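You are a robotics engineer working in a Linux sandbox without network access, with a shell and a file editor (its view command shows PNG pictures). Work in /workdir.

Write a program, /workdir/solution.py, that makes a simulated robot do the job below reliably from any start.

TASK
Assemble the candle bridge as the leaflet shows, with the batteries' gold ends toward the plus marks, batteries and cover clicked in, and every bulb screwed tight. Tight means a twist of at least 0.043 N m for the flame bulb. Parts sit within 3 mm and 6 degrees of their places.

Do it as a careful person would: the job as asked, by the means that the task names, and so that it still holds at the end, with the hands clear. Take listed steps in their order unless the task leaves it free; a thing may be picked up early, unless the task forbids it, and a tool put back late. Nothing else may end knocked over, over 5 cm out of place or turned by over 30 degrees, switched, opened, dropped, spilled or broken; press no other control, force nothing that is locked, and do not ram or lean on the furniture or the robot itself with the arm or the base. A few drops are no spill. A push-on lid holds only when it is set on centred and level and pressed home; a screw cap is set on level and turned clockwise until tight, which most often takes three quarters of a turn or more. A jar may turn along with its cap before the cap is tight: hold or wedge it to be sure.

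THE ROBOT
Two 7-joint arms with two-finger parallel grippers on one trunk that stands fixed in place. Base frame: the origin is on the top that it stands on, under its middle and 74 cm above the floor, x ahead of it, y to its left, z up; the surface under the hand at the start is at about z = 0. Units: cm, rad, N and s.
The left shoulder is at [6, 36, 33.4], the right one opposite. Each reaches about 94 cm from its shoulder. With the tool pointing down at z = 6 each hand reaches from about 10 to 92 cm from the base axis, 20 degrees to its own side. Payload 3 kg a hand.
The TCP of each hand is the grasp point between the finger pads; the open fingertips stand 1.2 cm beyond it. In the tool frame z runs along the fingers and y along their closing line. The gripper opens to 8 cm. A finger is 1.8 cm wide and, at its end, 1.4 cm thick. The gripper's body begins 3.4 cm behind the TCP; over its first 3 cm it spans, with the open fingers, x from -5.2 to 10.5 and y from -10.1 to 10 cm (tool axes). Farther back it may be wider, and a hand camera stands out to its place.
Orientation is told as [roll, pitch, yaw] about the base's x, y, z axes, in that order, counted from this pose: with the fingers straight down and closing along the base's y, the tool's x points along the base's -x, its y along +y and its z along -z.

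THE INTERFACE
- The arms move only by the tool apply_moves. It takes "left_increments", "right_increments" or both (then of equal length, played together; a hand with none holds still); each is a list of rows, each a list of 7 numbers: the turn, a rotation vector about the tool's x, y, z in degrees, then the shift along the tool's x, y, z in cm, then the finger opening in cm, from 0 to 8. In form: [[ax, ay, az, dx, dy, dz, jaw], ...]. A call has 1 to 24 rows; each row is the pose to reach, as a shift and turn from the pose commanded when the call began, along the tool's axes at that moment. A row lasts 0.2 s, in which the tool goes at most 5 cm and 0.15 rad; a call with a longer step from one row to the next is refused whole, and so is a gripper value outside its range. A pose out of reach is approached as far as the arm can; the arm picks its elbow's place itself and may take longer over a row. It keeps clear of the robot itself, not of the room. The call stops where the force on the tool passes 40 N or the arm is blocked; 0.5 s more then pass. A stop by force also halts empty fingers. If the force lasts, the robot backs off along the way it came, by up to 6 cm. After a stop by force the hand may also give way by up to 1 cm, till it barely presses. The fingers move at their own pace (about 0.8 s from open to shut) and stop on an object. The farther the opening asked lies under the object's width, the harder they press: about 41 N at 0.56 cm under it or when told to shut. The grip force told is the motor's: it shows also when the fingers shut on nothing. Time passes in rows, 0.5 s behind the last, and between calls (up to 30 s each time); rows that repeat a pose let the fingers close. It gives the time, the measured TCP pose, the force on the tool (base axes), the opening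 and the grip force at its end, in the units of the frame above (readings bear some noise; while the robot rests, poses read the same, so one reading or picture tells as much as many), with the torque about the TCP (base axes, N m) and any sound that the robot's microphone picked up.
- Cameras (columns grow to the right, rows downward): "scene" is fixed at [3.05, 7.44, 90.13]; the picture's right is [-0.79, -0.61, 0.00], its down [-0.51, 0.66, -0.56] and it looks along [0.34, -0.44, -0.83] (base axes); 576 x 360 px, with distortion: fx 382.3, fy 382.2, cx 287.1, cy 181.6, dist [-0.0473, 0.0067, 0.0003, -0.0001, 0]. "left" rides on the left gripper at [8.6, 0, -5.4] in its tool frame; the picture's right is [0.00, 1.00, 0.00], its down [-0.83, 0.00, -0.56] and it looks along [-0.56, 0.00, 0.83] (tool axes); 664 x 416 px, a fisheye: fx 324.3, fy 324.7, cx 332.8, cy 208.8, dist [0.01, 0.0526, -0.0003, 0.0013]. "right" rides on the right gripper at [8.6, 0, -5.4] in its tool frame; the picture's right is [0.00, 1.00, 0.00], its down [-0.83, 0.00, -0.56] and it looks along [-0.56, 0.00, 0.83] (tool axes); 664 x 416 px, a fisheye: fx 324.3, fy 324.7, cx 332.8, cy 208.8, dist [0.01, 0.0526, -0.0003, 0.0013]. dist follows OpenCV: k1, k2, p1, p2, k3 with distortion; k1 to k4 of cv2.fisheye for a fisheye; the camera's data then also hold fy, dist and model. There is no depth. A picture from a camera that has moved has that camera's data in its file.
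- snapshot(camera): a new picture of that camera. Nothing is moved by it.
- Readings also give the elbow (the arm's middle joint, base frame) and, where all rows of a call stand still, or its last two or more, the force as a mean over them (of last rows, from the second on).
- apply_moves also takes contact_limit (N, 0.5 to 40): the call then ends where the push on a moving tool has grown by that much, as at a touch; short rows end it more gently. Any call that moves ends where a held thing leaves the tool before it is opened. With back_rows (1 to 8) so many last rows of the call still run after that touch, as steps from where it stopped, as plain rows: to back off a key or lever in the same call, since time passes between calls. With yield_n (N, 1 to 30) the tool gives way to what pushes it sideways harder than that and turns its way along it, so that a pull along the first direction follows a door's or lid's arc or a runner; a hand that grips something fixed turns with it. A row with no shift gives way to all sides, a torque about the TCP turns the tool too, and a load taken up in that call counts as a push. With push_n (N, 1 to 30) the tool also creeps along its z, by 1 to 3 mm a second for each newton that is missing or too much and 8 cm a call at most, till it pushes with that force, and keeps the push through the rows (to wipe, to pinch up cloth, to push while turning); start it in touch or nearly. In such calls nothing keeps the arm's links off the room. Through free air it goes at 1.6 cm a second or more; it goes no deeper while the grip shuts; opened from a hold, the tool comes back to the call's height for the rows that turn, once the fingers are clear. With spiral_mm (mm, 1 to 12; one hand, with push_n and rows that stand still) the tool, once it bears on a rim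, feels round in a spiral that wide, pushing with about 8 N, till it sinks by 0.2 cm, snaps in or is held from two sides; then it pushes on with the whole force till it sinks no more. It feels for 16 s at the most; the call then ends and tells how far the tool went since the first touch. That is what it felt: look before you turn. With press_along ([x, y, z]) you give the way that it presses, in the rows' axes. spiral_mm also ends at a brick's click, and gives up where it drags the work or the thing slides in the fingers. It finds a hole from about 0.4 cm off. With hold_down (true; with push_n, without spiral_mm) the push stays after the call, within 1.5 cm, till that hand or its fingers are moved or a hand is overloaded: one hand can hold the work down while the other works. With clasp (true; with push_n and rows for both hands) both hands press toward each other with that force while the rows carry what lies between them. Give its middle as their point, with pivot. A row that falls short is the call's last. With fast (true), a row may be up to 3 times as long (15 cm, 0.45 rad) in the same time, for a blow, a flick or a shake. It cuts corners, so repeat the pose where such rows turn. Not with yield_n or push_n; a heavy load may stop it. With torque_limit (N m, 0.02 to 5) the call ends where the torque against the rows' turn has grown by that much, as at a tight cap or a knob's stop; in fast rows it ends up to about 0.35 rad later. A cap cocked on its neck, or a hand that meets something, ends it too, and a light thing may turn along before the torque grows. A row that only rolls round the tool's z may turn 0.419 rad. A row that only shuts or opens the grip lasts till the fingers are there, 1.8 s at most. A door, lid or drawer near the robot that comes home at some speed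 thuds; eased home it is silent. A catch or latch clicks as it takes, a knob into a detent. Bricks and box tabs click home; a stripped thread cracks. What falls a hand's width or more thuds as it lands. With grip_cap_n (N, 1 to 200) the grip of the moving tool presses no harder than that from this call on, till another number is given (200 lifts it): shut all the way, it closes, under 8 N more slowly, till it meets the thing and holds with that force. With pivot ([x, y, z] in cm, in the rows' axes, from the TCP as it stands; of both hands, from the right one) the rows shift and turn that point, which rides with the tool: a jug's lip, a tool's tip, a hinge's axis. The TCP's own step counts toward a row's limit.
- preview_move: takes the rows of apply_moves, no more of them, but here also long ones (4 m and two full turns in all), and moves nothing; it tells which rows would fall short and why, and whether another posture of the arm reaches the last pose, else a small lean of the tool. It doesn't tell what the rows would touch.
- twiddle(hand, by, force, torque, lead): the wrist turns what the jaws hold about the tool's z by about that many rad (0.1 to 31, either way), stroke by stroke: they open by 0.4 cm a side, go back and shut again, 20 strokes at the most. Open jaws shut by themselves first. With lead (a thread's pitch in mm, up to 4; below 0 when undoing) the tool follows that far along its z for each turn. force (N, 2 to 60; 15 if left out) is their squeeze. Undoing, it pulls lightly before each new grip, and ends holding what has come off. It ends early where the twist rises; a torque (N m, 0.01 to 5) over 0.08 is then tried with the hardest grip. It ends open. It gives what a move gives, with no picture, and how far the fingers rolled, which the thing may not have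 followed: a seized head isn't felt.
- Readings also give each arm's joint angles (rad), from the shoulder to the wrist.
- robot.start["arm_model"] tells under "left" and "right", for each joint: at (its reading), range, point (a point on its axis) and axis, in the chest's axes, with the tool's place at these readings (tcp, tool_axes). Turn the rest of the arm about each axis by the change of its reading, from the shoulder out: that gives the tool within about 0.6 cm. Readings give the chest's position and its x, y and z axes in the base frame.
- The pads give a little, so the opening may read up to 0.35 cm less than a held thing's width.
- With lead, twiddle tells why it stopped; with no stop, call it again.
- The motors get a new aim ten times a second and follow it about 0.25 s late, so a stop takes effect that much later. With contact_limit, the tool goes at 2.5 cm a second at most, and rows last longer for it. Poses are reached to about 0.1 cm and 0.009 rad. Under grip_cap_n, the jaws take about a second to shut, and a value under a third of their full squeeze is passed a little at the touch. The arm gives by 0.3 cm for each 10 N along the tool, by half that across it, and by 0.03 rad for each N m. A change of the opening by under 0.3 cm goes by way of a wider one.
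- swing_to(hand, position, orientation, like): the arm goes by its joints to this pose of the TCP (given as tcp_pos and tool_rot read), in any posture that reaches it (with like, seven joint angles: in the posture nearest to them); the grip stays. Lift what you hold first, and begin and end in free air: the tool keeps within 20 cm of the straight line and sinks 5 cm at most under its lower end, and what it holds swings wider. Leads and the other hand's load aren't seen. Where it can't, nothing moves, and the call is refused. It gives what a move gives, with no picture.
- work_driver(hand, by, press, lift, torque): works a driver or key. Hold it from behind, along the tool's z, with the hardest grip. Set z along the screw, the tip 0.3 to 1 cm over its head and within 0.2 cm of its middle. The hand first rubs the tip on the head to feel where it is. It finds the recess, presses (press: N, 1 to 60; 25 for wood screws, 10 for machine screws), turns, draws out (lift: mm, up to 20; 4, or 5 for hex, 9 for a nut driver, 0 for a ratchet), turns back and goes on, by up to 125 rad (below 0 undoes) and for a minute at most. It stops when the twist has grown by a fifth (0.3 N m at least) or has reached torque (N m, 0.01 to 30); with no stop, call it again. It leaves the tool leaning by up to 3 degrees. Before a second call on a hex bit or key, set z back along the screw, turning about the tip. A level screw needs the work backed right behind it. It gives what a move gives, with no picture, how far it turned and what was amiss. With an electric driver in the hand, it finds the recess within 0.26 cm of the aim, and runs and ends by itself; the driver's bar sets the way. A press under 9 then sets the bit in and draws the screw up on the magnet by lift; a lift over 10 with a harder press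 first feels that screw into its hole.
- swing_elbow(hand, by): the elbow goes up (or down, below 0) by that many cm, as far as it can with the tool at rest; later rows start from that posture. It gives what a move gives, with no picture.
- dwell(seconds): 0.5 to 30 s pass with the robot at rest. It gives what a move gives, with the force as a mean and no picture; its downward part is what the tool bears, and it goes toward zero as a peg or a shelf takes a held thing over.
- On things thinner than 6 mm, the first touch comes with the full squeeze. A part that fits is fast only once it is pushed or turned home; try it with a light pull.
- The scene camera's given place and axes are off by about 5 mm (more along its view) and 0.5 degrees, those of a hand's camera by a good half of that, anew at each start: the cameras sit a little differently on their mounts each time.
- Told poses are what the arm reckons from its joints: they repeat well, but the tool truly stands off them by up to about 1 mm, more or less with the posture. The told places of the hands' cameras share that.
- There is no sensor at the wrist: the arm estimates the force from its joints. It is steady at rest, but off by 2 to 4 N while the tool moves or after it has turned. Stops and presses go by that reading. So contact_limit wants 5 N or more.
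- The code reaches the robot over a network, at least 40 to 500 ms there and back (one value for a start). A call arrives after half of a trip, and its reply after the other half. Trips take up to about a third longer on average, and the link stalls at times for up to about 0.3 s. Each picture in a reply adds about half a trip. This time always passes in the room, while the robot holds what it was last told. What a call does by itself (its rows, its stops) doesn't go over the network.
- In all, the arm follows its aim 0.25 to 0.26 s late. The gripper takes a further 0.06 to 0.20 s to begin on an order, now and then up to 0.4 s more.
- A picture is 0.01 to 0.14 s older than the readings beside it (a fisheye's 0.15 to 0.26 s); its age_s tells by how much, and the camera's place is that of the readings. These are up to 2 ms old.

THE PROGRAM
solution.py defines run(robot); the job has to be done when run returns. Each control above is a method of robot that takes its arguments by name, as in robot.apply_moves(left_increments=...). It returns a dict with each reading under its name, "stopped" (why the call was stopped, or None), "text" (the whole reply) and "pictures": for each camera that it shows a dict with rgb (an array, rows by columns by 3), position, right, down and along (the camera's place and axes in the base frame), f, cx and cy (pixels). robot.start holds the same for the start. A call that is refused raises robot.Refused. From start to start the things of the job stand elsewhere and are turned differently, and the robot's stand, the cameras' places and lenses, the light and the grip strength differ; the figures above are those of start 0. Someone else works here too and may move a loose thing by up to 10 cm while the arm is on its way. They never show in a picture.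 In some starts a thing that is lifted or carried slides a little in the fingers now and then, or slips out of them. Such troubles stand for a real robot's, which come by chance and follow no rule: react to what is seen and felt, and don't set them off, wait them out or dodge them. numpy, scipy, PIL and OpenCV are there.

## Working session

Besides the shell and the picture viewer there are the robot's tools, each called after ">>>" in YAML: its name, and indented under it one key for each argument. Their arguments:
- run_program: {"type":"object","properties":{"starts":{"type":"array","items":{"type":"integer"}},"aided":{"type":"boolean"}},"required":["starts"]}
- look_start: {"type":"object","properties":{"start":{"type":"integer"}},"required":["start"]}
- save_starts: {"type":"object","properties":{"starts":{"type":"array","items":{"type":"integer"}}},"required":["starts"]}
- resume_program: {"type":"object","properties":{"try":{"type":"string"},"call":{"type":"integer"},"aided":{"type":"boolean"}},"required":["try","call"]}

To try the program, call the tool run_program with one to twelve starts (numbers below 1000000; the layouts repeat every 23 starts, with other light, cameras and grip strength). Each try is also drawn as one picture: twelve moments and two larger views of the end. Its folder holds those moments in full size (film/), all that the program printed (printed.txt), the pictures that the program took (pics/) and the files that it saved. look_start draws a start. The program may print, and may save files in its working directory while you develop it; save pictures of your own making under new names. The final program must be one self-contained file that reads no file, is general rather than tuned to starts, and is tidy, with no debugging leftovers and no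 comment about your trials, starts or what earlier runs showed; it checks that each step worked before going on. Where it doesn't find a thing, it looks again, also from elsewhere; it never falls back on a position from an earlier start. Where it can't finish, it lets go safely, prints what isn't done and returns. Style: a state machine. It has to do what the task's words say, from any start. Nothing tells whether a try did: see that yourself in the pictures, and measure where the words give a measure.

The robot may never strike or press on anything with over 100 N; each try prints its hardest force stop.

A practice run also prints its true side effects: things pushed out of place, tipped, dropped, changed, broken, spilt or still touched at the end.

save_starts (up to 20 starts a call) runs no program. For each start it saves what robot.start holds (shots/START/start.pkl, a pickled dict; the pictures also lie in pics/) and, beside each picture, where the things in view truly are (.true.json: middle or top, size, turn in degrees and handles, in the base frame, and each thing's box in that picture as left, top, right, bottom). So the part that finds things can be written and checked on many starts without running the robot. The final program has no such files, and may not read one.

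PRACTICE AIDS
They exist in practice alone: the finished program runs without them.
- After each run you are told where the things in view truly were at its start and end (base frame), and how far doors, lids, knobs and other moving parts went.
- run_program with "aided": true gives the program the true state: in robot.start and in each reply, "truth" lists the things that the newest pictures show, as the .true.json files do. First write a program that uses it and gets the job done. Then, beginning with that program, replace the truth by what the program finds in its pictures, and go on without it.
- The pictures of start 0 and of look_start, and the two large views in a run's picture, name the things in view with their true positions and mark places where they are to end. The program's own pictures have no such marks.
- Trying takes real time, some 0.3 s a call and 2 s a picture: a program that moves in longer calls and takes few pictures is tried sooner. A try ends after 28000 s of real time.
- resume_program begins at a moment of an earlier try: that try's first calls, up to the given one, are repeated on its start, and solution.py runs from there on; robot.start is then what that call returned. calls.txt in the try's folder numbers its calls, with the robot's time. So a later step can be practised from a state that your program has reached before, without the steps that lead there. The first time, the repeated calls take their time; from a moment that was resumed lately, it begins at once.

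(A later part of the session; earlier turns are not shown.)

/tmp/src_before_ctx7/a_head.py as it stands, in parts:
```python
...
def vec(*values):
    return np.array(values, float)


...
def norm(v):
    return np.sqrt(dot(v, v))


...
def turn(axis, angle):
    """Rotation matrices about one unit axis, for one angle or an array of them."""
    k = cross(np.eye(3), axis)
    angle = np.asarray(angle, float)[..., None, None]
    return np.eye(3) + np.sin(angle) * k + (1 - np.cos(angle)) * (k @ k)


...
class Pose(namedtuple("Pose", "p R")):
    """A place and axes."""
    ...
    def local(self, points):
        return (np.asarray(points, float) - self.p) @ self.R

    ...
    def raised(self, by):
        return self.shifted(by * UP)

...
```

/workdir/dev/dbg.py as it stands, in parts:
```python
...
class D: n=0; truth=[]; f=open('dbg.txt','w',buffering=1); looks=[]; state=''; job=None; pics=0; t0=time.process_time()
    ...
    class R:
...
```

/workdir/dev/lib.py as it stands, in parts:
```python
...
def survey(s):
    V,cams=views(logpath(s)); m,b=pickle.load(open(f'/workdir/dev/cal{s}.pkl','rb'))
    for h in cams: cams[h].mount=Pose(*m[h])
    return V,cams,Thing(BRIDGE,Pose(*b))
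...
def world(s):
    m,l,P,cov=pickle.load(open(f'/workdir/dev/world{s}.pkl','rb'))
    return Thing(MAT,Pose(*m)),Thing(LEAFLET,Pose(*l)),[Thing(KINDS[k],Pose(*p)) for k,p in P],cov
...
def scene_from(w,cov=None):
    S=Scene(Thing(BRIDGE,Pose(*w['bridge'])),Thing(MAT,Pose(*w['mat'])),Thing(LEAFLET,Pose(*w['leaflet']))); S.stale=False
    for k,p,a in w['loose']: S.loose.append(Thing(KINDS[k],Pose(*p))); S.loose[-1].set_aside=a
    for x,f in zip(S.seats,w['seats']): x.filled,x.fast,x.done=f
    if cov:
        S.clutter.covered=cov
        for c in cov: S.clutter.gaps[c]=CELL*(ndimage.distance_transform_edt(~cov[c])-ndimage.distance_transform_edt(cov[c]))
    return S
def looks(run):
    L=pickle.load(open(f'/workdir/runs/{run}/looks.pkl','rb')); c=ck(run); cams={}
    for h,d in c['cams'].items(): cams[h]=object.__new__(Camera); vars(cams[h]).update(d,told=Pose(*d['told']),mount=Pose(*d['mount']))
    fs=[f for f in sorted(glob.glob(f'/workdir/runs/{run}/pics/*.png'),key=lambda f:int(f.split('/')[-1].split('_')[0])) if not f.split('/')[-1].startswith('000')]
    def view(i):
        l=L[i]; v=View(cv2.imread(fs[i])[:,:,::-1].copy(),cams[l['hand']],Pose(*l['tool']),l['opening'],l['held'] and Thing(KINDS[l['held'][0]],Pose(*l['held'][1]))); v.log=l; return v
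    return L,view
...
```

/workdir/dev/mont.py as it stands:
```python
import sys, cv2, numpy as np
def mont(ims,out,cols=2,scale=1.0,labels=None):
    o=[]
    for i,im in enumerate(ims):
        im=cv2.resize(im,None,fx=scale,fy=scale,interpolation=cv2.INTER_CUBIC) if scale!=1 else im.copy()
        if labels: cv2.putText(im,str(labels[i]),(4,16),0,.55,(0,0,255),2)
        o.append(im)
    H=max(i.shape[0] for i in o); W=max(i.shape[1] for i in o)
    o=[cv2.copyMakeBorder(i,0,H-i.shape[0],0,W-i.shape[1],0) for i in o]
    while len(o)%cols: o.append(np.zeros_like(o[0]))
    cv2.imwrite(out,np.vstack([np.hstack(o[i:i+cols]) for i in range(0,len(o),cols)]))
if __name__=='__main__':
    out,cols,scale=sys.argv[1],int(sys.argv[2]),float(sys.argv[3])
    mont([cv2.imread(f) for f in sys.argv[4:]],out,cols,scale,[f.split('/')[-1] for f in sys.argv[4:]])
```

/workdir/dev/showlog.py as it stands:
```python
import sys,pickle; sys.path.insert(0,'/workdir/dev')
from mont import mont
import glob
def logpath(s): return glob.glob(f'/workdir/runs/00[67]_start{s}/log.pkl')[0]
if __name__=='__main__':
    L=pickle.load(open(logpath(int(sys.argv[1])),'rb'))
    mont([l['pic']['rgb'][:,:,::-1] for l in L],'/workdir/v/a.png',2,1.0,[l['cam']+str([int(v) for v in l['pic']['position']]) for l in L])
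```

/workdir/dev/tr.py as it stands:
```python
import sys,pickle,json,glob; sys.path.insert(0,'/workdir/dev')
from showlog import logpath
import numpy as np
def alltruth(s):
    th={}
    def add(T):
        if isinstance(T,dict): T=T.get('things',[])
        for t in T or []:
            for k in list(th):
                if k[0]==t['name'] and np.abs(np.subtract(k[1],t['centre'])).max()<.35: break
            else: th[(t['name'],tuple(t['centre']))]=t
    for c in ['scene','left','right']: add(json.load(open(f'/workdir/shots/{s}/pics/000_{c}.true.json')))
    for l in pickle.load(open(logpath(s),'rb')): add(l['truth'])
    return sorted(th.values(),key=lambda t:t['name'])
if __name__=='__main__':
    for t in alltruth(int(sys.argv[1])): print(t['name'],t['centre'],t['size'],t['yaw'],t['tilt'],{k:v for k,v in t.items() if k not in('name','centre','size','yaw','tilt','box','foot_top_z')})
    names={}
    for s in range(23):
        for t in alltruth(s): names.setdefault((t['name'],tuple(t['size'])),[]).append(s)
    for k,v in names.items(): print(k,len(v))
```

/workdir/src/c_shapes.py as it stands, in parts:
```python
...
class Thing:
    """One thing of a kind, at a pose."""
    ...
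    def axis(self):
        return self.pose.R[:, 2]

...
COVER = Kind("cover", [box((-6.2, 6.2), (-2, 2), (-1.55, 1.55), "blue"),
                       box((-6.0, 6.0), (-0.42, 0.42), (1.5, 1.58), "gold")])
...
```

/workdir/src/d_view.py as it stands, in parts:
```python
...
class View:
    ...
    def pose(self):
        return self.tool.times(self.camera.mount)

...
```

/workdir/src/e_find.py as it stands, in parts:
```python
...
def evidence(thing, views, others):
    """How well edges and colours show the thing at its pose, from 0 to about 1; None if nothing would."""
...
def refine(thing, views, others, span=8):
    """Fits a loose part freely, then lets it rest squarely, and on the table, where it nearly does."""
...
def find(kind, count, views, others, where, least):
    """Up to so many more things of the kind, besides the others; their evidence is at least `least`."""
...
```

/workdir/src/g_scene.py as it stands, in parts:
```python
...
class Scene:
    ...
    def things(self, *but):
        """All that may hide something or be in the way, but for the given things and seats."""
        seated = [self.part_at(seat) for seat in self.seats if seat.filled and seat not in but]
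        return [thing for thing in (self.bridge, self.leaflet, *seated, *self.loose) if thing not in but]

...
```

```bash
cd /workdir && cat dev/t62.py dev/t19.py dev/t22.py dev/lib.py dev/dbg.py dev/x30.py; ls runs; ls shots | head -40
```

```text
exec(open('/workdir/dev/t22.py').read().split("if __name__")[0])
for run,n,seat in (('030_start148',90,13),('030_start159',600,16),('030_start145',100,3),('030_start151',660,12)):
    S,Pl=planner_from(run,n); tg={'030_start148':(43.3,2.3),'030_start159':(33.3,3.1),'030_start145':(13.1,3.7),'030_start151':(16.3,35.1)}[run]
    part=min(S.loose,key=lambda p:norm(p.pose.p[:2]-tg)); t0=time.time(); t=Pl.set_aside(part,Pl.seat_goals(S.seats[seat]))
    print(run,part.kind.name,part.pose.p,part.axis,t and (show(t),t.grip.swivel),round(time.time()-t0))
for run,k in (('030_start153',53),('030_start153',62),('030_start141',66),('030_start141',83),('030_start141',55),('030_start139',58),('030_start139',69)):
    L,view=looks(run); S=scene_from(L[k]['world']); V=[view(i) for i in range(k,k+8)]; S.loose=[]
    R=[]
    for t in candidates(COVER,V,S.things(),S.on_workplace,11):
        refine(t,V,S.things(),5); R.append((round(evidence(t,V,S.things()) or 0,2),t.pose.p.round(1).tolist(),t.pose.R[2].round(1).tolist()))
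    print(run,sorted(R)[::-1][:4])
exec(open('/workdir/dev/lib.py').read())
NAME={'battery':BATTERY,'battery cover':COVER,'drip ring':RING,'candle sleeve':SLEEVE,'flame bulb':BULB}
for s in map(int,sys.argv[1:]):
    V,cams,b=survey(s); T=alltruth(s); t=time.time(); m=find_mat(V); l=find_leaflet(V,m); t1=time.time()-t
    where=lambda p:np.all((m.pose.local(p)[:,:2]>(-46,-54))&(m.pose.local(p)[:,:2]<(36,45)),1); P=[]; out=''
    for kind,n in ((COVER,1),(SLEEVE,5),(BATTERY,2),(BULB,5),(RING,5)):
        F=find(kind,n+1,V,[b,l,*P],where,.05); P+=F[:n]
        d=lambda c:min([norm(c.pose.p-t['centre']) for t in T if NAME.get(t['name']) is kind]+[99])
        out+=' | '+' '.join('%d%s'%(100*c.evidence,'' if n<3 or d(c)<.45 else '(%.1f)'%d(c)) for c in F[:n] if n<3 or d(c)>=.45 or c is F[min(n,len(F))-1])+' >'+''.join('%d'%(100*c.evidence) for c in F[n:])+' MISS'*(len(F)<n)
    t2=time.time()-t; C=Clutter(); C.update(V,[b,l,*P]); print(s,'%.0f %.0f %.0f'%(t1,t2,time.time()-t),m.pose.local(l.pose.p)[1].round(1),out)
    pickle.dump((tuple(m.pose),tuple(l.pose),[(p.kind.name,tuple(p.pose)) for p in P],C.covered),open(f'dev/world{s}.pkl','wb'))
exec(open('/workdir/dev/lib.py').read()); import os
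def scene_of(s):
    d=pickle.load(open(f'/workdir/shots/{s}/start.pkl','rb')); ch=Pose(np.array(d['chest position']),np.array(d['chest axes']).T)
    A={h:Arm(d['arm_model'][h],ch) for h in HANDS}; m,l,P,cov=world(s); b=Thing(BRIDGE,Pose(*pickle.load(open(f'/workdir/dev/cal{s}.pkl','rb'))[1]))
    S=Scene(b,m,l); S.loose=P; S.clutter.covered=cov
    for c in cov: S.clutter.gaps[c]=CELL*(ndimage.distance_transform_edt(~cov[c])-ndimage.distance_transform_edt(cov[c]))
    return S,Planner(S,A)
tl=lambda st:int(np.degrees(np.arccos(-st.pose.R[2,2].clip(-1,1))))
def show(t): return '%s%.1f(%d/%d%s)'%(t.pick.hand[0],t.cost,tl(t.pick),tl(t.place),(' z%.1f'%t.place.pose.p[2])*(t.part.kind is COVER)+'~'*bool(t.grip.aside)+''.join(c for c,st in zip('pP',(t.pick,t.place)) if abs(st.q[4])>1.8))
def far(st,ends): return next(g for g in (Pl.along(st.hand,st.q,st.pose,e) for e in ends) if g is not None)
def trip(t):
    h=t.pick.hand; o=''; pts=np.vstack([PALM_POINTS[h],finger_points(t.grip.width+1)]); q=Q[h]
    for st,held in ((t.pick,0),(t.place,1)):
        g=far(st,[st.before.raised(5),st.before.raised(3),st.before] if held else [st.pose.backed(d) for d in (13,10,7,4)])
        t0=time.time(); r=Route(Pl,h,q,g,np.vstack([pts,t.grip.pose.local(t.part.kind.hull)]) if held else pts).find(); TT[0]+=time.time()-t0
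        if r is None: o+='!route%d'%held; pickle.dump((s,h,q,g,t.grip.pose.local(t.part.kind.hull) if held else np.zeros((0,3)),t.grip.width,[x.filled for x in S.seats],[(p.kind.name,tuple(p.pose)) for p in S.loose]),open('/tmp/fail%d_%d.pkl'%(s,len(hops)),'wb'))
        else: hops.append(len(r))
        q=far(st,[st.pose.raised(d) for d in (6,4.8,3.6,2)]+[st.after])
        if not held: S.loose.remove(t.part)
    S.loose.append(t.part); Q[h]=g; return o
if __name__=='__main__':
  for s in map(int,sys.argv[1:]):
    S,Pl=scene_of(s); out=''; t0=time.time(); last=None; Q={h:Pl.arms[h].parked for h in HANDS}; hops=[]; TT=[0]
    by=S.way_out()
    if by is not None:
        try: st=Pl.over(S.seats[-1],'left',-3.5,LEANS[:5],3,3,lambda t:[(0,t.shifted(by))]); out+=' shift%s %s%.1f%s'%(by[:2].round(1),st.hand[0],st.cost,'P'*bool(abs(st.q[4])>1.8)); S.bridge.pose=S.bridge.pose.shifted(by)
        except Trouble: out+=' NOSHIFT'
    for seat in S.seats[:int(os.environ.get('N',18))]:
        if seat.kind is not last: out+=' |'+seat.kind.name[:3]; last=seat.kind
        while True:
            t=Pl.next_transfer(seat); to=t and t.seat
            if t: out+=trip(t)
            if to or not t: break
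            out+=' [%s %s]'%(t.part.kind.name[:3],show(t)); t.part.pose=t.place.pose.times(t.grip.pose.inverse()); t.part.set_aside+=1
        if t: out+=' '+(show(t) if t.cost>2 else t.pick.hand[0]); S.loose.remove(t.part)
        else: out+=' NONE'
        seat.filled=True
        if t and (seat.kind in (BATTERY,COVER) or seat.kind is BULB and not along_bulb(BULB,t.grip.pose)):
            try:
                st=Pl.over(seat,t.pick.hand,-.4,SLIGHT_LEANS,3.2,3.4,strokes) if seat.kind is BULB else Pl.over(seat,t.pick.hand,(seat.kind.corners@seat.pose.R[2]).max(),LEANS[:5],0,2.5)
                if st.cost>1.5: out+=">%s%.1f@%d%s"%(st.hand[0],st.cost,tl(st),'P'*bool(abs(st.q[4])>1.8))
            except Trouble: out+='>NOOVER'
    print(s,'%.0fs'%(time.time()-t0),'%.0fs'%TT[0],np.bincount(hops)[1:],out,flush=True)
import sys,glob,pickle,time,json; sys.path.insert(0,'/workdir/dev')
for f in sorted(glob.glob('/workdir/src/*.py'),key=lambda f:f.split('/')[-1].replace('_','0')): exec(compile(open(f).read(),f,'exec'))
from mont import mont
from showlog import logpath
from tr import alltruth
np.set_printoptions(precision=3,suppress=True,linewidth=170)
def toolpose(r,h): return Pose(vec(*r[h+'_tcp_pos']),Rotation.from_euler('xyz',r[h+'_tool_rot']).as_matrix()@TOOL_DOWN)
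def views(path,cams=None,tint=True):
    L=pickle.load(open(path,'rb')); cams={} if cams is None else cams; V=[]
    for l in L:
        h=l['cam']; t=toolpose(l['reply'],h)
        if h not in cams: cams[h]=Camera(l['pic'],t)
        v=View(l['pic']['rgb'],cams[h],t,l['reply'][h+'_opening']); v.hand=h; v.tag=l.get('tag',''); V.append(v)
        if tint: cams[h].tints.append(table_tint(v.rgb))
    return V,cams
def draw(v,things,sc=2,others=(),crop=None,gam=.7):
    im=cv2.resize((255*(v.rgb[:,:,::-1]/255.)**gam).astype(np.uint8),None,fx=sc,fy=sc,interpolation=cv2.INTER_CUBIC)
    for t in things:
        f=t if isinstance(t,Trace) else trace(v,t,[o for o in others if o is not t],3)
        if not f: continue
        pl,st=f.match(np.zeros(len(f.points)),1.)
        for p,e,s in zip(f.pixels,pl,st): cv2.circle(im,tuple(np.round(((p+.5)*sc-.5)*8).astype(int).tolist()),8,(0,255,0) if abs(e)<.6 and s>.15 else (0,0,255),-1,cv2.LINE_AA,3)
    if crop: im=im[crop[1]*sc:crop[3]*sc,crop[0]*sc:crop[2]*sc]
    return im
def survey(s):
    V,cams=views(logpath(s)); m,b=pickle.load(open(f'/workdir/dev/cal{s}.pkl','rb'))
    for h in cams: cams[h].mount=Pose(*m[h])
    return V,cams,Thing(BRIDGE,Pose(*b))
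def zoom(v,things,centre,r=40,size=360,others=()):
    c=np.clip(v.project(centre),r,(664-r,416-r)).astype(int); sc=max(2,round(size/2/r))
    return cv2.resize(draw(v,things,sc,others,crop=(c[0]-r,c[1]-r,c[0]+r,c[1]+r)),(size,size),interpolation=cv2.INTER_AREA)
KINDS={k.name:k for k in (COVER,BATTERY,SLEEVE,RING,BULB)}
def world(s):
    m,l,P,cov=pickle.load(open(f'/workdir/dev/world{s}.pkl','rb'))
    return Thing(MAT,Pose(*m)),Thing(LEAFLET,Pose(*l)),[Thing(KINDS[k],Pose(*p)) for k,p in P],cov
def ck(run,n=None):
    fs=sorted(glob.glob(f'/workdir/runs/{run}/ck*.pkl'),key=lambda f:int(f.split('ck')[-1][:-4]))
    return pickle.load(open(fs[-1] if n is None else [f for f in fs if int(f.split('ck')[-1][:-4])<=n][-1],'rb'))
def scene_from(w,cov=None):
    S=Scene(Thing(BRIDGE,Pose(*w['bridge'])),Thing(MAT,Pose(*w['mat'])),Thing(LEAFLET,Pose(*w['leaflet']))); S.stale=False
    for k,p,a in w['loose']: S.loose.append(Thing(KINDS[k],Pose(*p))); S.loose[-1].set_aside=a
    for x,f in zip(S.seats,w['seats']): x.filled,x.fast,x.done=f
    if cov:
        S.clutter.covered=cov
        for c in cov: S.clutter.gaps[c]=CELL*(ndimage.distance_transform_edt(~cov[c])-ndimage.distance_transform_edt(cov[c]))
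    return S
def looks(run):
    L=pickle.load(open(f'/workdir/runs/{run}/looks.pkl','rb')); c=ck(run); cams={}
    for h,d in c['cams'].items(): cams[h]=object.__new__(Camera); vars(cams[h]).update(d,told=Pose(*d['told']),mount=Pose(*d['mount']))
    fs=[f for f in sorted(glob.glob(f'/workdir/runs/{run}/pics/*.png'),key=lambda f:int(f.split('/')[-1].split('_')[0])) if not f.split('/')[-1].startswith('000')]
    def view(i):
        l=L[i]; v=View(cv2.imread(fs[i])[:,:,::-1].copy(),cams[l['hand']],Pose(*l['tool']),l['opening'],l['held'] and Thing(KINDS[l['held'][0]],Pose(*l['held'][1]))); v.log=l; return v
    return L,view
def planner_from(run,n=None):
    c=ck(run,n); d=c['start']; S=scene_from(c['world'],c['cov']); ch=Pose(np.array(d['chest position']),np.array(d['chest axes']).T)
    return S,Planner(S,{h:Arm(d['arm_model'][h],ch) for h in HANDS})


# ==== dev hook ====
import pickle,time,traceback,resource
class D: n=0; truth=[]; f=open('dbg.txt','w',buffering=1); looks=[]; state=''; job=None; pics=0; t0=time.process_time()
def say(*a): print(*a,file=D.f)
def r2(v,n=2): return np.round(np.asarray(v,float),n).tolist()
_call=Link.call
def call(s,control,**a):
    D.n+=1
    try: r=_call(s,control,**a)
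    except Trouble as e: D.n-=1; say(f' {control} REFUSED',str(e)[20:70],r2(a.get('position',0),1),r2(a.get('like',0))); raise
    h=a.get('hand') or a.get('camera') or ('left' if 'left_increments' in a else 'right' if 'right_increments' in a else D.job.hand.name)
    if control=='snapshot': D.truth=r.get('truth') or []; D.pics+=1; say(f' #{D.n} snap {len(D.looks)}',[l for l in r['text'].split('\n') if 'heard' in l] or '')
    else:
        ex=[l[:110] for l in r['text'].split('\n') if not l.startswith(('left_','right_','chest','clock','left joints','right joints','stops so','stopped in','strokes'))]
        if control!='dwell' or ex: say(f" #{D.n} {control[:5]}{'*'*('contact_limit' in a)} {h[0]} t={r['clock']:.0f} p={r[h+'_tcp_pos']} r={r2(r[h+'_tool_rot'])} F={r[h+'_contact_force']} o={r[h+'_opening']} g={r[h+'_gripper_force']}",r2(r[h+'_joint angles'],1) if control=='swing_to' else '',ex or '')
    return r
Link.call=call
_look=Hand.look
def look(s):
    v=_look(s); J=D.job
    D.looks.append(dict(n=D.n,state=D.state,hand=s.name,tool=tuple(v.tool),opening=v.opening,truth=D.truth,mount=tuple(s.camera.mount),held=s.held and (s.held.kind.name,tuple(s.held.pose)),seat=J.seat and J.scene.seats.index(J.seat),world=world_of(J)))
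    return v
Hand.look=look
def world_of(J):
    S=J.scene
    return S and dict(bridge=tuple(S.bridge.pose),mat=tuple(S.mat.pose),leaflet=tuple(S.leaflet.pose),loose=[(p.kind.name,tuple(p.pose),p.set_aside) for p in S.loose],seats=[(x.filled,x.fast,x.done) for x in S.seats])
TN={'battery':'battery','cover':'battery cover','drip ring':'drip ring','sleeve':'candle sleeve','bulb':'flame bulb','bridge':'candle bridge'}
def err(kind,pose):
    p=pose.raised(7.4).p if kind is BRIDGE else pose.p
    T=[t for t in D.truth if t['name']==TN[kind.name]]
    if not T: return ''
    t=min(T,key=lambda t:norm(vec(*t['centre'])-p)); return f"err={r2(p-t['centre'])} tilt={t['tilt']}"+(f" yaw={np.degrees(heading(pose.R[:,0])):.1f}/{t['yaw']}" if kind is BRIDGE else '')
_shows=Job.shows
def shows(s,views,thing,*but):
    e=evidence(thing,views,s.scene.things(thing,*but)) or 0
    say(f'   {thing.kind.name} ev={e:.2f} ag={_agree(thing,views,s.scene.things(thing,*but)):.2f} p={r2(thing.pose.p)} ax={r2(thing.axis)}',err(thing.kind,thing.pose),('off='+str(r2(thing.pose.p-s.scene.part_at(but[0]).pose.p))) if but else ''); return _shows(s,views,thing,*but)
Job.shows=shows
_agree=agreement
def agreement(thing,views,others):
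    a=_agree(thing,views,others)
    if thing.kind is BRIDGE: say(f'   bridge agree={a:.2f} p={r2(thing.pose.p)}',err(thing.kind,thing.pose))
    return a
_held=Job.locate_held
def held(s,view):
    _held(s,view); g=s.transfer.grip.pose.inverse(); v=View(view.rgb,view.camera,Pose(np.zeros(3),np.eye(3)),view.opening)
    say(f'   held d={r2(s.held.pose.p-g.p)} rot={r2(to_rotvec(s.held.pose.R@g.R.T))} ev={evidence(s.held,[v],[]) or 0:.2f} ag={_agree(s.held,[v],[]):.2f}',err(s.held.kind,view.tool.times(s.held.pose)))
Job.locate_held=held
_step=Job.step
def step(s,state):
    D.job=s; D.state=state.name; say(f"{state.name} {s.seat.name if s.seat else ''} cpu={time.process_time()-D.t0:.0f}/{resource.getrusage(0).ru_maxrss>>10}")
    if state.name=='CHOOSE':
        S=s.scene; pickle.dump(dict(world=world_of(s),cams={h:(vars(x.camera)|dict(told=tuple(x.camera.told),mount=tuple(x.camera.mount))) for h,x in s.hands.items()},cov=S.clutter.covered,start={k:v for k,v in s.link.robot.start.items() if k!='pictures'},jaw={h:x.jaw for h,x in s.hands.items()},hand=s.hand.name,middle=s.middle,shifts=s.shifts_left),open(f'ck{D.n}.pkl','wb'))
    try: r=_step(s,state)
    except Trouble as e: say('  TROUBLE',e); raise
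    except Exception: say(traceback.format_exc()); raise
    finally: pickle.dump(D.looks,open('looks.pkl','wb'))
    if state.name=='CHOOSE' and r.name=='LOOK':
        t=s.transfer; say(f"   {t.pick.hand} cost={t.cost:.1f} {t.part.kind.name} at {r2(t.part.pose.p,1)} grip={[g is t.grip for g in GRIPS[t.part.kind]].index(True)} {'seat' if t.seat else 'ASIDE'}")
    if state.name=='CHOOSE' and D.stop and s.seat and s.scene.seats.index(s.seat)>=D.stop: return State.FINISH
    return r
Job.step=step
D.stop=0
D.resume=None; D.exp=None
def restored(robot,run,n):
    c=pickle.load(open(f'/workdir/runs/{run}/ck{n}.pkl','rb')); D.n=n
    class R:
        Refused=robot.Refused
        def __getattr__(s,k): return getattr(robot,k)
    r=R(); r.start={**c['start'],**{k:v for k,v in robot.dwell(seconds=0.5).items() if k!='pictures'},'pictures':{h:None for h in HANDS}}; D.n+=1
    init=Camera.__init__; Camera.__init__=lambda *a:None; J=Job(r); Camera.__init__=init
    for h,d in c['cams'].items(): vars(J.hands[h].camera).update(d,told=Pose(*d['told']),mount=Pose(*d['mount'])); J.hands[h].jaw=c['jaw'][h]
    K={k.name:k for k in (COVER,BATTERY,SLEEVE,RING,BULB)}; w=c['world']
    S=Scene(Thing(BRIDGE,Pose(*w['bridge'])),Thing(MAT,Pose(*w['mat'])),Thing(LEAFLET,Pose(*w['leaflet']))); S.stale=False
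    for k,p,a in w['loose']: S.loose.append(Thing(K[k],Pose(*p))); S.loose[-1].set_aside=a
    for x,f in zip(S.seats,w['seats']): x.filled,x.fast,x.done=f
    S.clutter.covered=cov=c['cov']
    for k in cov: S.clutter.gaps[k]=CELL*(ndimage.distance_transform_edt(~cov[k])-ndimage.distance_transform_edt(cov[k]))
    J.scene=S; J.planner=Planner(S,{h:x.arm for h,x in J.hands.items()}); J.hand=J.hands[c['hand']]; J.middle=c['middle']; J.shifts_left=c.get('shifts',0); J.surveys=1; D.job=J
    return J
def run(robot):
    if not D.resume: return Job(robot).run()
    J=restored(robot,*D.resume)
    if D.exp:
        try: D.exp(J)
        except Exception: say(traceback.format_exc()); raise
        finally: pickle.dump(D.looks,open('looks.pkl','wb'))
    else:
        sv=Job.survey
        def once(s): Job.survey=sv; return State.CHOOSE
        Job.survey=once; J.run()

# ---- drop injection
import inspect,textwrap,os
START=int(os.getcwd().split('start')[-1]); RNG=np.random.default_rng(START); D.left=0; D.others=None; D.seat=None; D.mode=None; D.lift=False
MOST_SURVEYS=3; MOST_TROUBLES=999
src=textwrap.dedent(inspect.getsource(Planner.next_transfer)).replace("if part.kind is seat.kind]","if part.kind is seat.kind and is_target(part)]")
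exec(src); Planner.next_transfer=next_transfer
def is_target(part): return D.others is None or all(norm(part.pose.p-o)>2 for o in D.others)
def let_fall(hand,poses):
    J=D.job; kind=hand.held.kind; D.others=[p.pose.p for p in J.scene.loose if p.kind is kind]; D.left-=1; D.fresh=True
    steps=[hand.pose.inverse().times(p) for p in poses]
    rows=[[*np.degrees(to_rotvec(s.R)).tolist(),*s.p.tolist(),0.0 if i<len(steps)-4 else min(8,hand.opening+1.5)] for i,s in enumerate(steps)]
    hand.link.call('apply_moves',**{hand.name+'_increments':rows}); say('  DROP',kind.name,'from',r2(hand.pose.p,0),D.state)
    hand.link.call('dwell',seconds=2); hand.set_jaw(0); J.stance=None
    raise Trouble('injected')
_swing=Hand.swing
def swing(s,q,pose=None,splits=4):
    if D.state=='CARRY' and s.held and D.left>0 and splits==4 and (pose is not None or RNG.random()<.5):
        q0=s.q; d=norm(s.arm.pose(q).p-s.pose.p)+20*np.abs(q-q0).max(); f=RNG.uniform(.15,.9); a=max(0,f-12/d); b=min(1,f+3/d)
        if a>.05: _swing(s,q0+a*(q-q0))
        else: a=0
        let_fall(s,line([s.pose,s.arm.pose(q0+b*(q-q0))],2.5))
    _swing(s,q,pose,splits)
Hand.swing=swing
_wd=Job.withdraw
def withdraw(s,h):
    if D.state=='PICK' and D.left>0 and RNG.random()<.3:
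        p=s.hand.pose; let_fall(s.hand,[p.raised(z) for z in np.linspace(0,RNG.uniform(4,6),6)[1:]])
    _wd(s,h)
Job.withdraw=withdraw
_choose=Job.choose
def choose(s):
    S=s.scene
    if D.mode is None:
        D.mode=PLAN[START]; keep={'b':[0,1,2,3,5],'r':[3,4,5,7,8,9,10,12],'u':[13,14,15,16,17]}[D.mode]
        for i,x in enumerate(S.seats): x.done=i not in keep
        s.shifts_left=3*(D.mode=='b')
    seat=next((x for x in S.seats if not x.done),None)
    if seat is not D.seat:
        if D.seat: say('  RESULT',D.seat.name,'OK' if D.seat.filled else 'LOST')
        D.seat=seat; D.others=None; D.left=1+(seat is not None and seat.kind in (COVER,BATTERY,BULB)); D.tr=s.troubles
    if s.link.readings['clock']>LIMIT and not s.held and D.others is None: return State.FINISH
    if s.troubles-D.tr>7 and not s.held: return give_up(s)
    return _choose(s)
Job.choose=choose
def give_up(s):
    S=s.scene; s.seat.done=True; s.idle_surveys=0; s.planner.forgive(); S.stale=False
    if s.seat.kind is RING: S.seats[S.seats.index(s.seat)+5].done=True
    if s.seat.kind is BATTERY: S.seats[2].done=False
    return State.CHOOSE
_survey=Job.survey
def survey(s):
    if s.idle_surveys>=MOST_SURVEYS and s.seat: return give_up(s)
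    k=len(D.looks); r=_survey(s)
    if D.others is not None:
        T={tuple(t['centre']):t['tilt'] for l in D.looks[k:] for t in l['truth'] if t['name']==TN[s.seat.kind.name]}
        seated=[s.scene.part_at(x).pose.p for x in s.scene.seats if x.filled and x.kind is s.seat.kind]
        say('  AFTER true',[(c,t) for c,t in T.items() if all(norm(vec(*c)-o)>1.5 for o in D.others+seated)],'found',[(r2(p.pose.p,1),r2(p.axis[2]),r2(p.evidence)) for p in s.scene.loose if p.kind is s.seat.kind and is_target(p)],'k',k)
        if D.fresh: s.idle_surveys=1; D.fresh=False
    return r
Job.survey=survey
def screw(s):
    s.hand.held=None; s.seat.filled=s.seat.done=True; s.idle_surveys=0; s.hand.set_jaw(3); s.withdraw(7); return State.CHOOSE
Job.screw=screw
LIMIT=1400
PLAN={141:'b',145:'r',148:'u',151:'r',153:'b',157:'r',159:'u',158:'r',139:'b',144:'r'}
003_start21
004_start11
005_start21
006_start0
006_start1
006_start10
006_start11
006_start2
006_start3
006_start4
006_start5
006_start6
006_start7
006_start8
006_start9
007_start12
007_start13
007_start14
007_start15
007_start16
007_start17
007_start18
007_start19
007_start20
007_start21
007_start22
008_start20
009_start20
010_start20
011_start20
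012_start20
013_start20
014_start20
015_start15
015_start20
015_start3
016_start20
017_start20
018_start2
018_start20
019_start20
020_start20
021_start1
021_start20
021_start9
022_start9
023_start9
024_start9
025_start9
026_start1
026_start2
026_start20
026_start9
027_start100
027_start103
027_start104
027_start106
027_start108
027_start109
027_start110
027_start114
027_start115
027_start96
028_start0
028_start10
028_start17
028_start5
028_start8
028_start9
029_start115
029_start120
029_start121
029_start123
029_start127
029_start131
029_start133
029_start137
030_start139
030_start141
030_start144
030_start145
030_start148
030_start151
030_start153
030_start157
030_start158
030_start159
0
1
10
11
12
13
14
15
16
17
18
19
2
20
21
22
3
4
5
6
7
8
9
```

```bash
cd /workdir && cat src/d_view.py; cat dev/ed.py dev/lg.sh dev/ev.sh dev/st.py
```

```text
# ---------------------------------------------------------------- pictures

# Hue (degrees) and saturation of each colour once the table's tint is taken out: none, full, full, none.
COLOURS = {
    "red": ((-16, -8, 9, 15), (0.35, 0.48, 1.0, 1.1)),
    "gold": ((37, 40.5, 60, 75), (0.2, 0.33, 1.0, 1.1)),
    "amber": ((33.5, 36, 40.5, 43), (0.25, 0.36, 0.6, 0.72)),
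    "dark wood": ((0, 5, 23, 27), (0.12, 0.2, 1.0, 1.1)),
    "green": ((115, 130, 156, 168), (0.25, 0.34, 1.0, 1.1)),
    "blue": ((222, 229, 245, 260), (0.12, 0.2, 1.0, 1.1)),
    "mat": ((95, 120, 165, 185), (0.08, 0.14, 1.0, 1.1)),
    "blue mat": ((200, 212, 240, 255), (0.12, 0.18, 1.0, 1.1)),
    "grey": ((-50, -45, 325, 330), (-0.2, -0.1, 0.14, 0.22)),
}


def ramp(values, corners):
    return np.interp(values, corners, (0, 1, 1, 0)).astype(np.float32)


def table_tint(rgb):
    """The colour of the bright, nearly grey surface that fills most of a picture."""
    pixels = rgb[:int(0.67 * len(rgb)):4, ::4].reshape(-1, 3) + 1.0
    logs = np.log(pixels)
    tints = logs - logs.mean(1, keepdims=True)
    bright = (pixels.mean(1) >= np.median(pixels.mean(1))) & (pixels.max(1) < 250)
    tint = np.zeros(3)
    for width in (0.3, 0.08):
        alike = bright & (norm(tints - tint) < width)
        if alike.any():
            tint = np.median(tints[alike], 0)
    return tint


class Camera:
    """A hand's fisheye camera: its lens, its tint, and how it sits on the tool."""

    def __init__(self, picture, tool):
        u, _, vt = np.linalg.svd(np.array([picture["right"], picture["down"], picture["along"]]).T)
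        self.told = self.mount = tool.inverse().times(Pose(vec(*picture["position"]), u @ vt))
        self.focal, self.centre = vec(picture["f"], picture["fy"]), vec(picture["cx"], picture["cy"])
        angles = np.linspace(0, 1.6, 800)
        self.lens = angles, angles * np.polyval([*picture["dist"][::-1], 1], angles ** 2)
        self.tints = []


class View:
    """A picture from a hand's camera; `held` is the part in its fingers, in the tool's frame."""

    def __init__(self, rgb, camera, tool, opening, held=None):
        self.rgb, self.camera, self.tool, self.opening, self.held = rgb, camera, tool, opening, held
        self.smooth = cv2.GaussianBlur(rgb.astype(np.float32), (0, 0), 0.8)

    @property
    def pose(self):
        return self.tool.times(self.camera.mount)

    def project(self, points):
        q = self.pose.local(points)
        off_axis = norm(q[..., :2]) + 1e-9
        bent = np.interp(np.arctan2(off_axis, q[..., 2]), *self.camera.lens)
        return q[..., :2] * (bent / off_axis)[..., None] * self.camera.focal + self.camera.centre

    def on_level(self, pixels, z):
        """Where the rays of the pixels meet a level plane."""
        m = (pixels - self.camera.centre) / self.camera.focal
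        angle = np.interp(norm(m), *self.camera.lens[::-1])[..., None]
        rays = np.concatenate([unit(m) * np.sin(angle), np.cos(angle)], -1) @ self.pose.R.T
        return self.pose.p + rays * (z - self.pose.p[2]) / np.minimum(rays[..., 2:], -0.05)

    @functools.lru_cache(maxsize=72)
    def colour(self, name):
        """How much each pixel is of the named colour, from 0 to 1."""
        if name == "open":
            return self.past_fingers()
        if name == "hsv":
            hsv = cv2.cvtColor(self.smooth * np.exp(-np.median(self.camera.tints, 0)).astype(np.float32), cv2.COLOR_RGB2HSV)
            hsv[..., 0] = (hsv[..., 0] + 40) % 360 - 40
            hsv[..., 2] /= np.percentile(hsv[::4, ::4, 2], 85)
            return hsv
        hue, saturation, value = np.moveaxis(self.colour("hsv"), -1, 0)
        if name == "glare":
            return ramp(self.smooth[..., :2].min(-1), (232, 246, 300, 301))
        if name == "black":
            return ramp(value, (-2, -1, 0.33, 0.48)) * ramp(saturation, (-2, -1, 0.14, 0.24))
        if name == "white":
            return ramp(value, (0.35, 0.5, 9, 10)) * self.colour("grey")
        if name == "things":
            return 1 - np.maximum.reduce([self.colour(bare) for bare in ("grey", "mat", "blue mat")])
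        hues, saturations = COLOURS[name]
        share = ramp(hue, hues) * ramp(saturation, saturations)
        return np.maximum(share, 0.8 * self.colour("glare")) if name == "gold" else share

    def past_fingers(self):
        """1 where the picture shows the room, 0 where it shows the gripper or what that holds."""
        height, width = self.rgb.shape[:2]
        mask = np.ones((height, width), np.uint8)
        bodies = [(solid.corners + vec(0, self.opening / 2, 0)) * vec(1, side, 1) for solid in FINGER for side in (1, -1)]
        for corners in bodies + ([self.held.pose.apply(self.held.kind.corners)] if self.held else []):
            cv2.fillConvexPoly(mask, cv2.convexHull(self.project(self.tool.apply(corners)).round().astype(np.int32)), 0)
        palm = self.project(self.tool.apply([[2.0, y, -3.4] for y in np.linspace(-10, 10, 21)]))
        cv2.fillPoly(mask, [np.vstack([palm, [[width + 99, height + 99], [-99, height + 99]]]).astype(np.int32)], 0)
        return cv2.erode(mask, np.ones((7, 7), np.uint8), borderValue=0).astype(np.float32)

    @staticmethod
    def sample(image, pixels):
        count = pixels.size // 2
        grid = np.zeros((count // 256 + 1, 256, 2), np.float32)
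        grid.reshape(-1, 2)[:count] = pixels.reshape(-1, 2)
        values = cv2.remap(image, grid, None, cv2.INTER_LINEAR)
        return values.reshape(-1, *image.shape[2:])[:count].reshape(*pixels.shape[:-1], *image.shape[2:])

    def colour_at(self, name, points):
        return self.sample(self.colour(name), self.project(points))

    def colours_at(self, names, pixels):
        """Each row of pixels is looked up in its own colour."""
        shares = np.zeros(pixels.shape[:-1])
        for name in set(names.tolist()) - {""}:
            shares[names == name] = self.sample(self.colour(name), pixels[names == name])
        return shares

    def shows(self, points, others=(), margin=0.1):
        visible = self.colour_at("open", points) > 0.5
        eye = self.pose.p
        rays = unit(points - eye)
        for other in others:
            near = visible & in_line(rays, other.pose.p - eye, other.kind.radius + margin)
            if near.any():
                visible[near] = ~other.hides(points[near], eye, margin)
        return visible


# ---------------------------------------------------------------- fitting shapes to pictures

class Trace:
    """The contrast that a picture has across edges expected at `points`, up to `span` pixels either way."""

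    def __init__(self, view, points, tangents, outward, colours, span):
        self.view, self.points = view, points
        pixels = view.project(points)
        slopes = (view.project(points[:, None] + 0.01 * np.eye(3)) - pixels[:, None]) / 0.01
        along = unit(np.einsum("nk,nkj->nj", tangents, slopes))
        normals = along[:, ::-1] * vec(1, -1)
        normals *= np.where(dot(np.einsum("nkj,nj->nk", slopes, normals), outward) < 0, -1, 1)[:, None]
        self.gains = np.einsum("nkj,nj->nk", slopes, normals)
        self.pixels, self.normals, self.span = pixels, normals, span
        offsets = np.arange(-span - 2, span + 2.1, 0.5)
        lines = pixels[:, None] + offsets[:, None] * normals[:, None]
        profile = sum(view.sample(view.smooth, lines + aside * along[:, None]) for aside in (-1, 0, 1)) / 3
        change = profile[:, 6:-2] - profile[:, 2:-6]
        brightness = change.mean(-1, keepdims=True)
        slope = norm(0.6 * brightness + 1.5 * (change - brightness))
        contrast = slope / (profile[:, 4:-4].mean(-1) + 60)
        share = view.colours_at(colours, lines)
        self.coloured = colours != ""
        self.drop = share[:, :-8] - share[:, 8:]
        self.strength = contrast / (contrast + 0.12) * (1 + 0.7 * self.drop)
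        self.offsets = offsets[4:-4]
        before, middle, after = slope[:, :-2], slope[:, 1:-1], slope[:, 2:]
        self.peaks = np.where((middle > before) & (middle >= after), self.strength[:, 1:-1], 0)
        self.places = self.offsets[1:-1] + np.clip(0.25 * (before - after) / np.minimum(before - 2 * middle + after, -1e-6), -0.5, 0.5)

    def match(self, expected, window):
        """The place and strength of the best edge near each expected offset."""
        merit = self.peaks * np.exp(-0.5 * ((self.places - expected[:, None]) / window) ** 2)
        best = np.arange(len(merit)), merit.argmax(1)
        return self.places[best], np.where(merit[best] > 0.01, self.peaks[best], 0)

    def support(self, expected):
        """The mean strength at the expected offsets, for each row of them."""
        columns = np.clip(2 * (expected + self.span) + 0.5, 0, len(self.offsets) - 1).astype(int)
        return self.strength.take(columns + len(self.offsets) * np.arange(len(self.points))).mean(-1)


def trace(view, thing, others=(), span=4):
    """The edges that the view should show of the thing; None if there are too few."""
    if not view.colour_at("open", thing.pose.apply(thing.kind.edges[::7, 0])).any():
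        return None
    eye = view.pose.p
    points, tangents, first, second = np.moveaxis(thing.kind.edges @ thing.pose.R.T, 1, 0)
    points = points + thing.pose.p
    toward = unit(eye - points)
    facing = dot(first, toward) > 0, dot(second, toward) > 0
    outline = facing[0] != facing[1]
    chosen = (outline | (facing[0] & (dot(first, second) < 0.5))) & (norm(cross(tangents, toward)) > 0.3)
    chosen[chosen] = view.shows(points[chosen], others)
    chosen[chosen] = ~thing.hides(points[chosen], eye, -0.03)
    if chosen.sum() < 8:
        return None
    colours = np.where(outline, thing.kind.edge_colours, "")
    return Trace(view, points[chosen], tangents[chosen], (first + second)[chosen], colours[chosen], span)


def motion_gains(found, about):
    """Pixels by which each edge moves for a shift (3 columns) and a turn about a point (3 more)."""
    return np.hstack([found.gains, cross(found.points - about, found.gains)])


def search(traces, gains, rounds=4, count=300):
    """The step, in units of its spread, that lays the edges on the most contrast."""
    random = np.random.default_rng(0)
    best = np.zeros(gains[0].shape[1])
    weights = unit(np.array([len(found.points) for found in traces], float)) ** 2
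    for width in 0.45 ** np.arange(rounds):
        steps = best + width * np.vstack([np.zeros_like(best), random.normal(size=(count, len(best)))])
        merit = sum(weight * found.support(steps @ gain.T) for weight, found, gain in zip(weights, traces, gains))
        best = steps[np.argmax(merit - 0.003 * dot(steps, steps))]
    return best


def solve(traces, gains, step, prior=0.0, windows=(2.5, 1.8, 1.3, 1.0)):
    """The least-squares step onto the nearest edges; `prior` is the step that is expected beforehand."""
    gain = np.vstack(gains)
    trust = np.concatenate([np.full(len(g), 4 / (1 + len(g) / 40)) for g in gains])
    for window in windows:
        places, strengths = np.hstack([found.match(g @ step, window) for found, g in zip(traces, gains)])
        weights = trust * strengths ** 2 / (1 + ((places - gain @ step) / (0.5 * window)) ** 2)
        step = np.linalg.solve(gain.T * weights @ gain + np.eye(len(step)), gain.T * weights @ places + prior)
    return step


def slide(thing, views, others):
    """Moves a thing that is long in its x to where its ends show best; a fit alone would cling to its long edges."""
    shifts = np.arange(-1.8, 1.8, 0.04)
    for _ in range(2):
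        way = thing.pose.R[:, 0]
        traces = [found for found in (trace(view, thing, others, 50) for view in views) if found]
        merit = sum(len(found.points) * found.support(np.outer(shifts, found.gains @ way)) for found in traces)
        thing.pose = thing.pose.shifted(way * shifts[np.argmax(merit - 0.5 * shifts ** 2)])


def fit(thing, views, spread, others=(), span=8, rough=True):
    """Moves the thing onto its edges in the views; `spread` is how far it may be off in shift and turn."""
    spread = vec(*spread)
    moved = np.zeros(6)
    for reach in ((span, 4) if rough else (4, 3)):
        traces = [found for found in (trace(view, thing, others, reach) for view in views) if found]
        if not traces:
            return False
        gains = [motion_gains(found, thing.pose.p) * spread for found in traces]
        step = solve(traces, gains, search(traces, gains) if rough else np.zeros(6), -moved)
        thing.pose = thing.pose.nudged(step * spread)
        if rough and thing.kind is COVER:
            slide(thing, views, others)
        moved, rough = moved + step, False
    return True


def pad_trace(view, span):
    """The edges of the two dark pads."""
    edges = []
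    for mirror, (start, end, outward) in itertools.product((vec(1, 1, 1), vec(1, -1, 1)), PAD_EDGES):
        edges += [np.array([point + vec(0, view.opening / 2, 0), unit(end - start), outward]) * mirror
                  for point in np.linspace(start, end, 8)]
    points, tangents, outward = np.moveaxis(np.array(edges) @ view.tool.R.T, 1, 0)
    return Trace(view, points + view.tool.p, tangents, outward, np.array(["black"] * len(edges)), span)


def mount_gains(found):
    """Pixels by which each edge moves for a shift and a turn of the camera on its tool."""
    return -(motion_gains(found, found.view.pose.p).reshape(-1, 3) @ found.view.tool.R).reshape(-1, 6)


def calibrate(views, bridge):
    """Sets each camera's mount so that the pads and the bridge appear where they do."""
    mount_spread, arm_spread = np.repeat([0.25, 0.005], 3), np.repeat([0.04, 0.001], 3)
    bridge_spread = vec(0.5, 0.5, 0.1, 0, 0, 0.02)
    cameras = list({view.camera: None for view in views})
    for camera in cameras:
        traces = [pad_trace(view, 24) for view in views if view.camera is camera][:4]
        step = search(traces, [0.2 * mount_gains(found)[:, :3] for found in traces], rounds=5, count=2000)
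        camera.mount = camera.mount.shifted(0.2 * step)
    fit(bridge, views, bridge_spread, span=12)
    moved = np.zeros((1 + len(cameras) + len(views), 6))
    for windows in ((4, 3, 2), (2, 1.4, 1), (1.4, 1)):
        traces, gains = [], []
        for number, view in enumerate(views, 1 + len(cameras)):
            for found, on_bridge in ((pad_trace(view, 5), False), (trace(view, bridge, span=5), True)):
                if found:
                    gain = np.zeros((len(found.points), *moved.shape))
                    gain[:, 0] = on_bridge * bridge_spread * motion_gains(found, bridge.pose.p)
                    gain[:, 1 + cameras.index(view.camera)] = mount_spread * mount_gains(found)
                    gain[:, number] = on_bridge * arm_spread * mount_gains(found)
                    traces.append(found)
                    gains.append(gain.reshape(len(gain), -1))
        steps = solve(traces, gains, np.zeros(moved.size), -moved.ravel(), windows).reshape(-1, 6)
        moved[:1 + len(cameras)] += steps[:1 + len(cameras)]
        bridge.pose = bridge.pose.nudged(steps[0] * bridge_spread)
        for camera, step in zip(cameras, steps[1:]):
            camera.mount = camera.mount.nudged(step * mount_spread)
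def sub(p,*pairs):
    p='/workdir/src/'+p; s=open(p).read()
    for a,b in pairs:
        assert s.count(a)==1,(p,s.count(a),a); s=s.replace(a,b)
    open(p,'w').write(s)
def between(p,a,b,new):
    p='/workdir/src/'+p; s=open(p).read(); i=s.index(a); j=s.index(b,i) if b else len(s)
    open(p,'w').write(s[:i]+new+s[j:])
#!/bin/bash
# lg.sh RUN 'start-regex' [nlines] [width] : log from the first match on, surveys shortened
awk -v pat="$2" '$0~pat{f=1} f' /workdir/runs/$1/dbg.txt | awk '/^SURVEY/{s=1;print;next} /^[A-Z]/{s=0} {if(!s||$0!~/^ #/)print}' | sed 's/ g=[0-9.]*//; s/, /,/g; s/ cpu=.*//' | cut -c1-${4:-150} | head -${3:-60}
#!/bin/bash
# ev.sh RUN : condensed log (no plain moves)
awk '/^SURVEY/{s=1;print;next} /^[A-Z]/{s=0} {if(!s||$0!~/^ #/)print}' /workdir/runs/$1/dbg.txt | grep -v "snap [0-9]\|^ #.* $\|twidd\|heard: snap" | sed 's/ g=[0-9.]*//; s/, /,/g; s/ cpu=.*//; s/ tilt=0//' | cut -c1-${2:-160}
import re,sys,glob,collections,numpy as np
A=collections.defaultdict(list)
for f in sorted(sum((glob.glob(f'/workdir/runs/{r}*/dbg.txt') for r in sys.argv[1:]),[])):
    st=''; run=f.split('/')[-2]; ins=collections.Counter(); ev=[]
    for l in open(f):
        if re.match('[A-Z]+ ',l):
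            st=l.split()[0]; seat=' '.join(l.split()[1:-1]); kind=seat.split(' at')[0]; cpu=l.split('=')[-1].strip()
            if st=='INSERT': ins[seat]+=1
            if st=='SURVEY' and seat: ev.append('survey@'+seat)
        m=re.match(r'   held d=(\[.*?\]) rot=(\[.*?\]) ev=(\S+) ag=(\S+)',l)
        if m:
            d,r=np.array(eval(m[1])),np.array(eval(m[2])); A['held',kind].append((float(m[3]),float(m[4])))
            if np.abs(d).max()>.2 or np.abs(r).max()>.05: ev.append(f'{st[:2]}:{seat}:d{d.round(1).tolist()}r{r[1]}')
        m=re.match(r'   (\D+) ev=(\S+) (?:ag=\S+ )?p=',l)
        if m: A[st,m[1]].append((float(m[2]),0))
        m=re.match(r'   bridge agree=(\S+)',l)
        if m: A['bridge',kind].append((float(m[1]),0))
        if 'TROUBLE' in l: ev.append('T:'+seat+':'+l[10:45].strip())
    print(run,'cpu',cpu,{k:v for k,v in ins.items() if v>1},*dict.fromkeys(ev),sep=' | ')
if len(sys.argv)>1:
  for k in sorted(A):
    a=np.array(A[k]); print(k,len(a),np.sort(a[:,0])[:4],np.median(a[:,0]).round(2),*((np.sort(a[:,1])[:4],np.median(a[:,1]).round(2)) if k[0]=='held' else ()))
```

```bash
cd /workdir && export OMP_NUM_THREADS=1 OPENBLAS_NUM_THREADS=1 && cat > dev/t63.py <<'E'
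exec(open('/workdir/dev/lib.py').read())
def rolls(t,V,O):
    out=[]
    for k in range(4):
        c=Thing(COVER,Pose(t.pose.p,t.pose.R@turn(vec(1,0,0),k*np.pi/2))); c.pose=c.pose.raised(t.foot-c.foot)
        refine(c,V,O,8); out.append((round(float(evidence(c,V,O) or 0),2),int(np.degrees(np.arccos(c.axis[2].clip(-1,1)))),round(float(c.foot),1)))
    return out
if sys.argv[1]=='drop':
  for run,k in (('030_start153',53),('030_start153',62),('030_start141',66),('030_start141',83),('030_start141',55),('030_start139',58),('030_start139',69)):
    L,view=looks(run); S=scene_from(L[k]['world']); V=[view(i) for i in range(k,k+8)]; S.loose=[]
    t=find(COVER,1,V,S.things(),S.on_workplace,.1)[0]
    print(run,k,{t['tilt'] for l in L[k:k+8] for t in l['truth'] if t['name']=='battery cover'},rolls(t,V,S.things()))
else:
  for s in range(23):
    V,cams,b=survey(s); m,l,P,cov=world(s); where=lambda p:np.all((m.pose.local(p)[:,:2]>(-46,-54))&(m.pose.local(p)[:,:2]<(36,45)),1)
    t=find(COVER,1,V,[b,l],where,.1)[0]; print(s,round(norm(t.pose.p-P[0].pose.p),2),rolls(t,V,[b,l]),flush=True)
E
(python3 dev/t63.py drop > /tmp/a.txt 2>&1 &) ; python3 dev/t63.py all; cat /tmp/a.txt
```

```text
0 0.0 [(0.39, 0, 0.0), (0.28, 103, -1.1), (0.37, 179, 0.0), (0.19, 90, 0.0)]
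1 0.0 [(0.34, 0, 0.0), (0.15, 78, -0.8), (0.27, 180, 0.0), (0.22, 103, -0.9)]
2 0.0 [(0.38, 0, 0.0), (0.19, 78, -0.9), (0.35, 180, 0.0), (0.28, 99, -0.8)]
3 0.0 [(0.44, 0, 0.0), (0.19, 78, -0.8), (0.32, 180, -0.0), (0.26, 101, -0.9)]
4 0.0 [(0.52, 0, 0.0), (0.19, 74, -0.8), (0.33, 180, 0.0), (0.29, 104, -0.8)]
5 0.0 [(0.47, 0, 0.0), (0.3, 99, -1.1), (0.33, 179, 0.0), (0.2, 80, -1.0)]Traceback (most recent call last):
  File "/workdir/dev/t63.py", line 16, in <module>
    t=find(COVER,1,V,[b,l],where,.1)[0]; print(s,round(norm(t.pose.p-P[0].pose.p),2),rolls(t,V,[b,l]),flush=True)
      ~~~~~~~~~~~~~~~~~~~~~~~~~~~~~~^^^
IndexError: list index out of range
```

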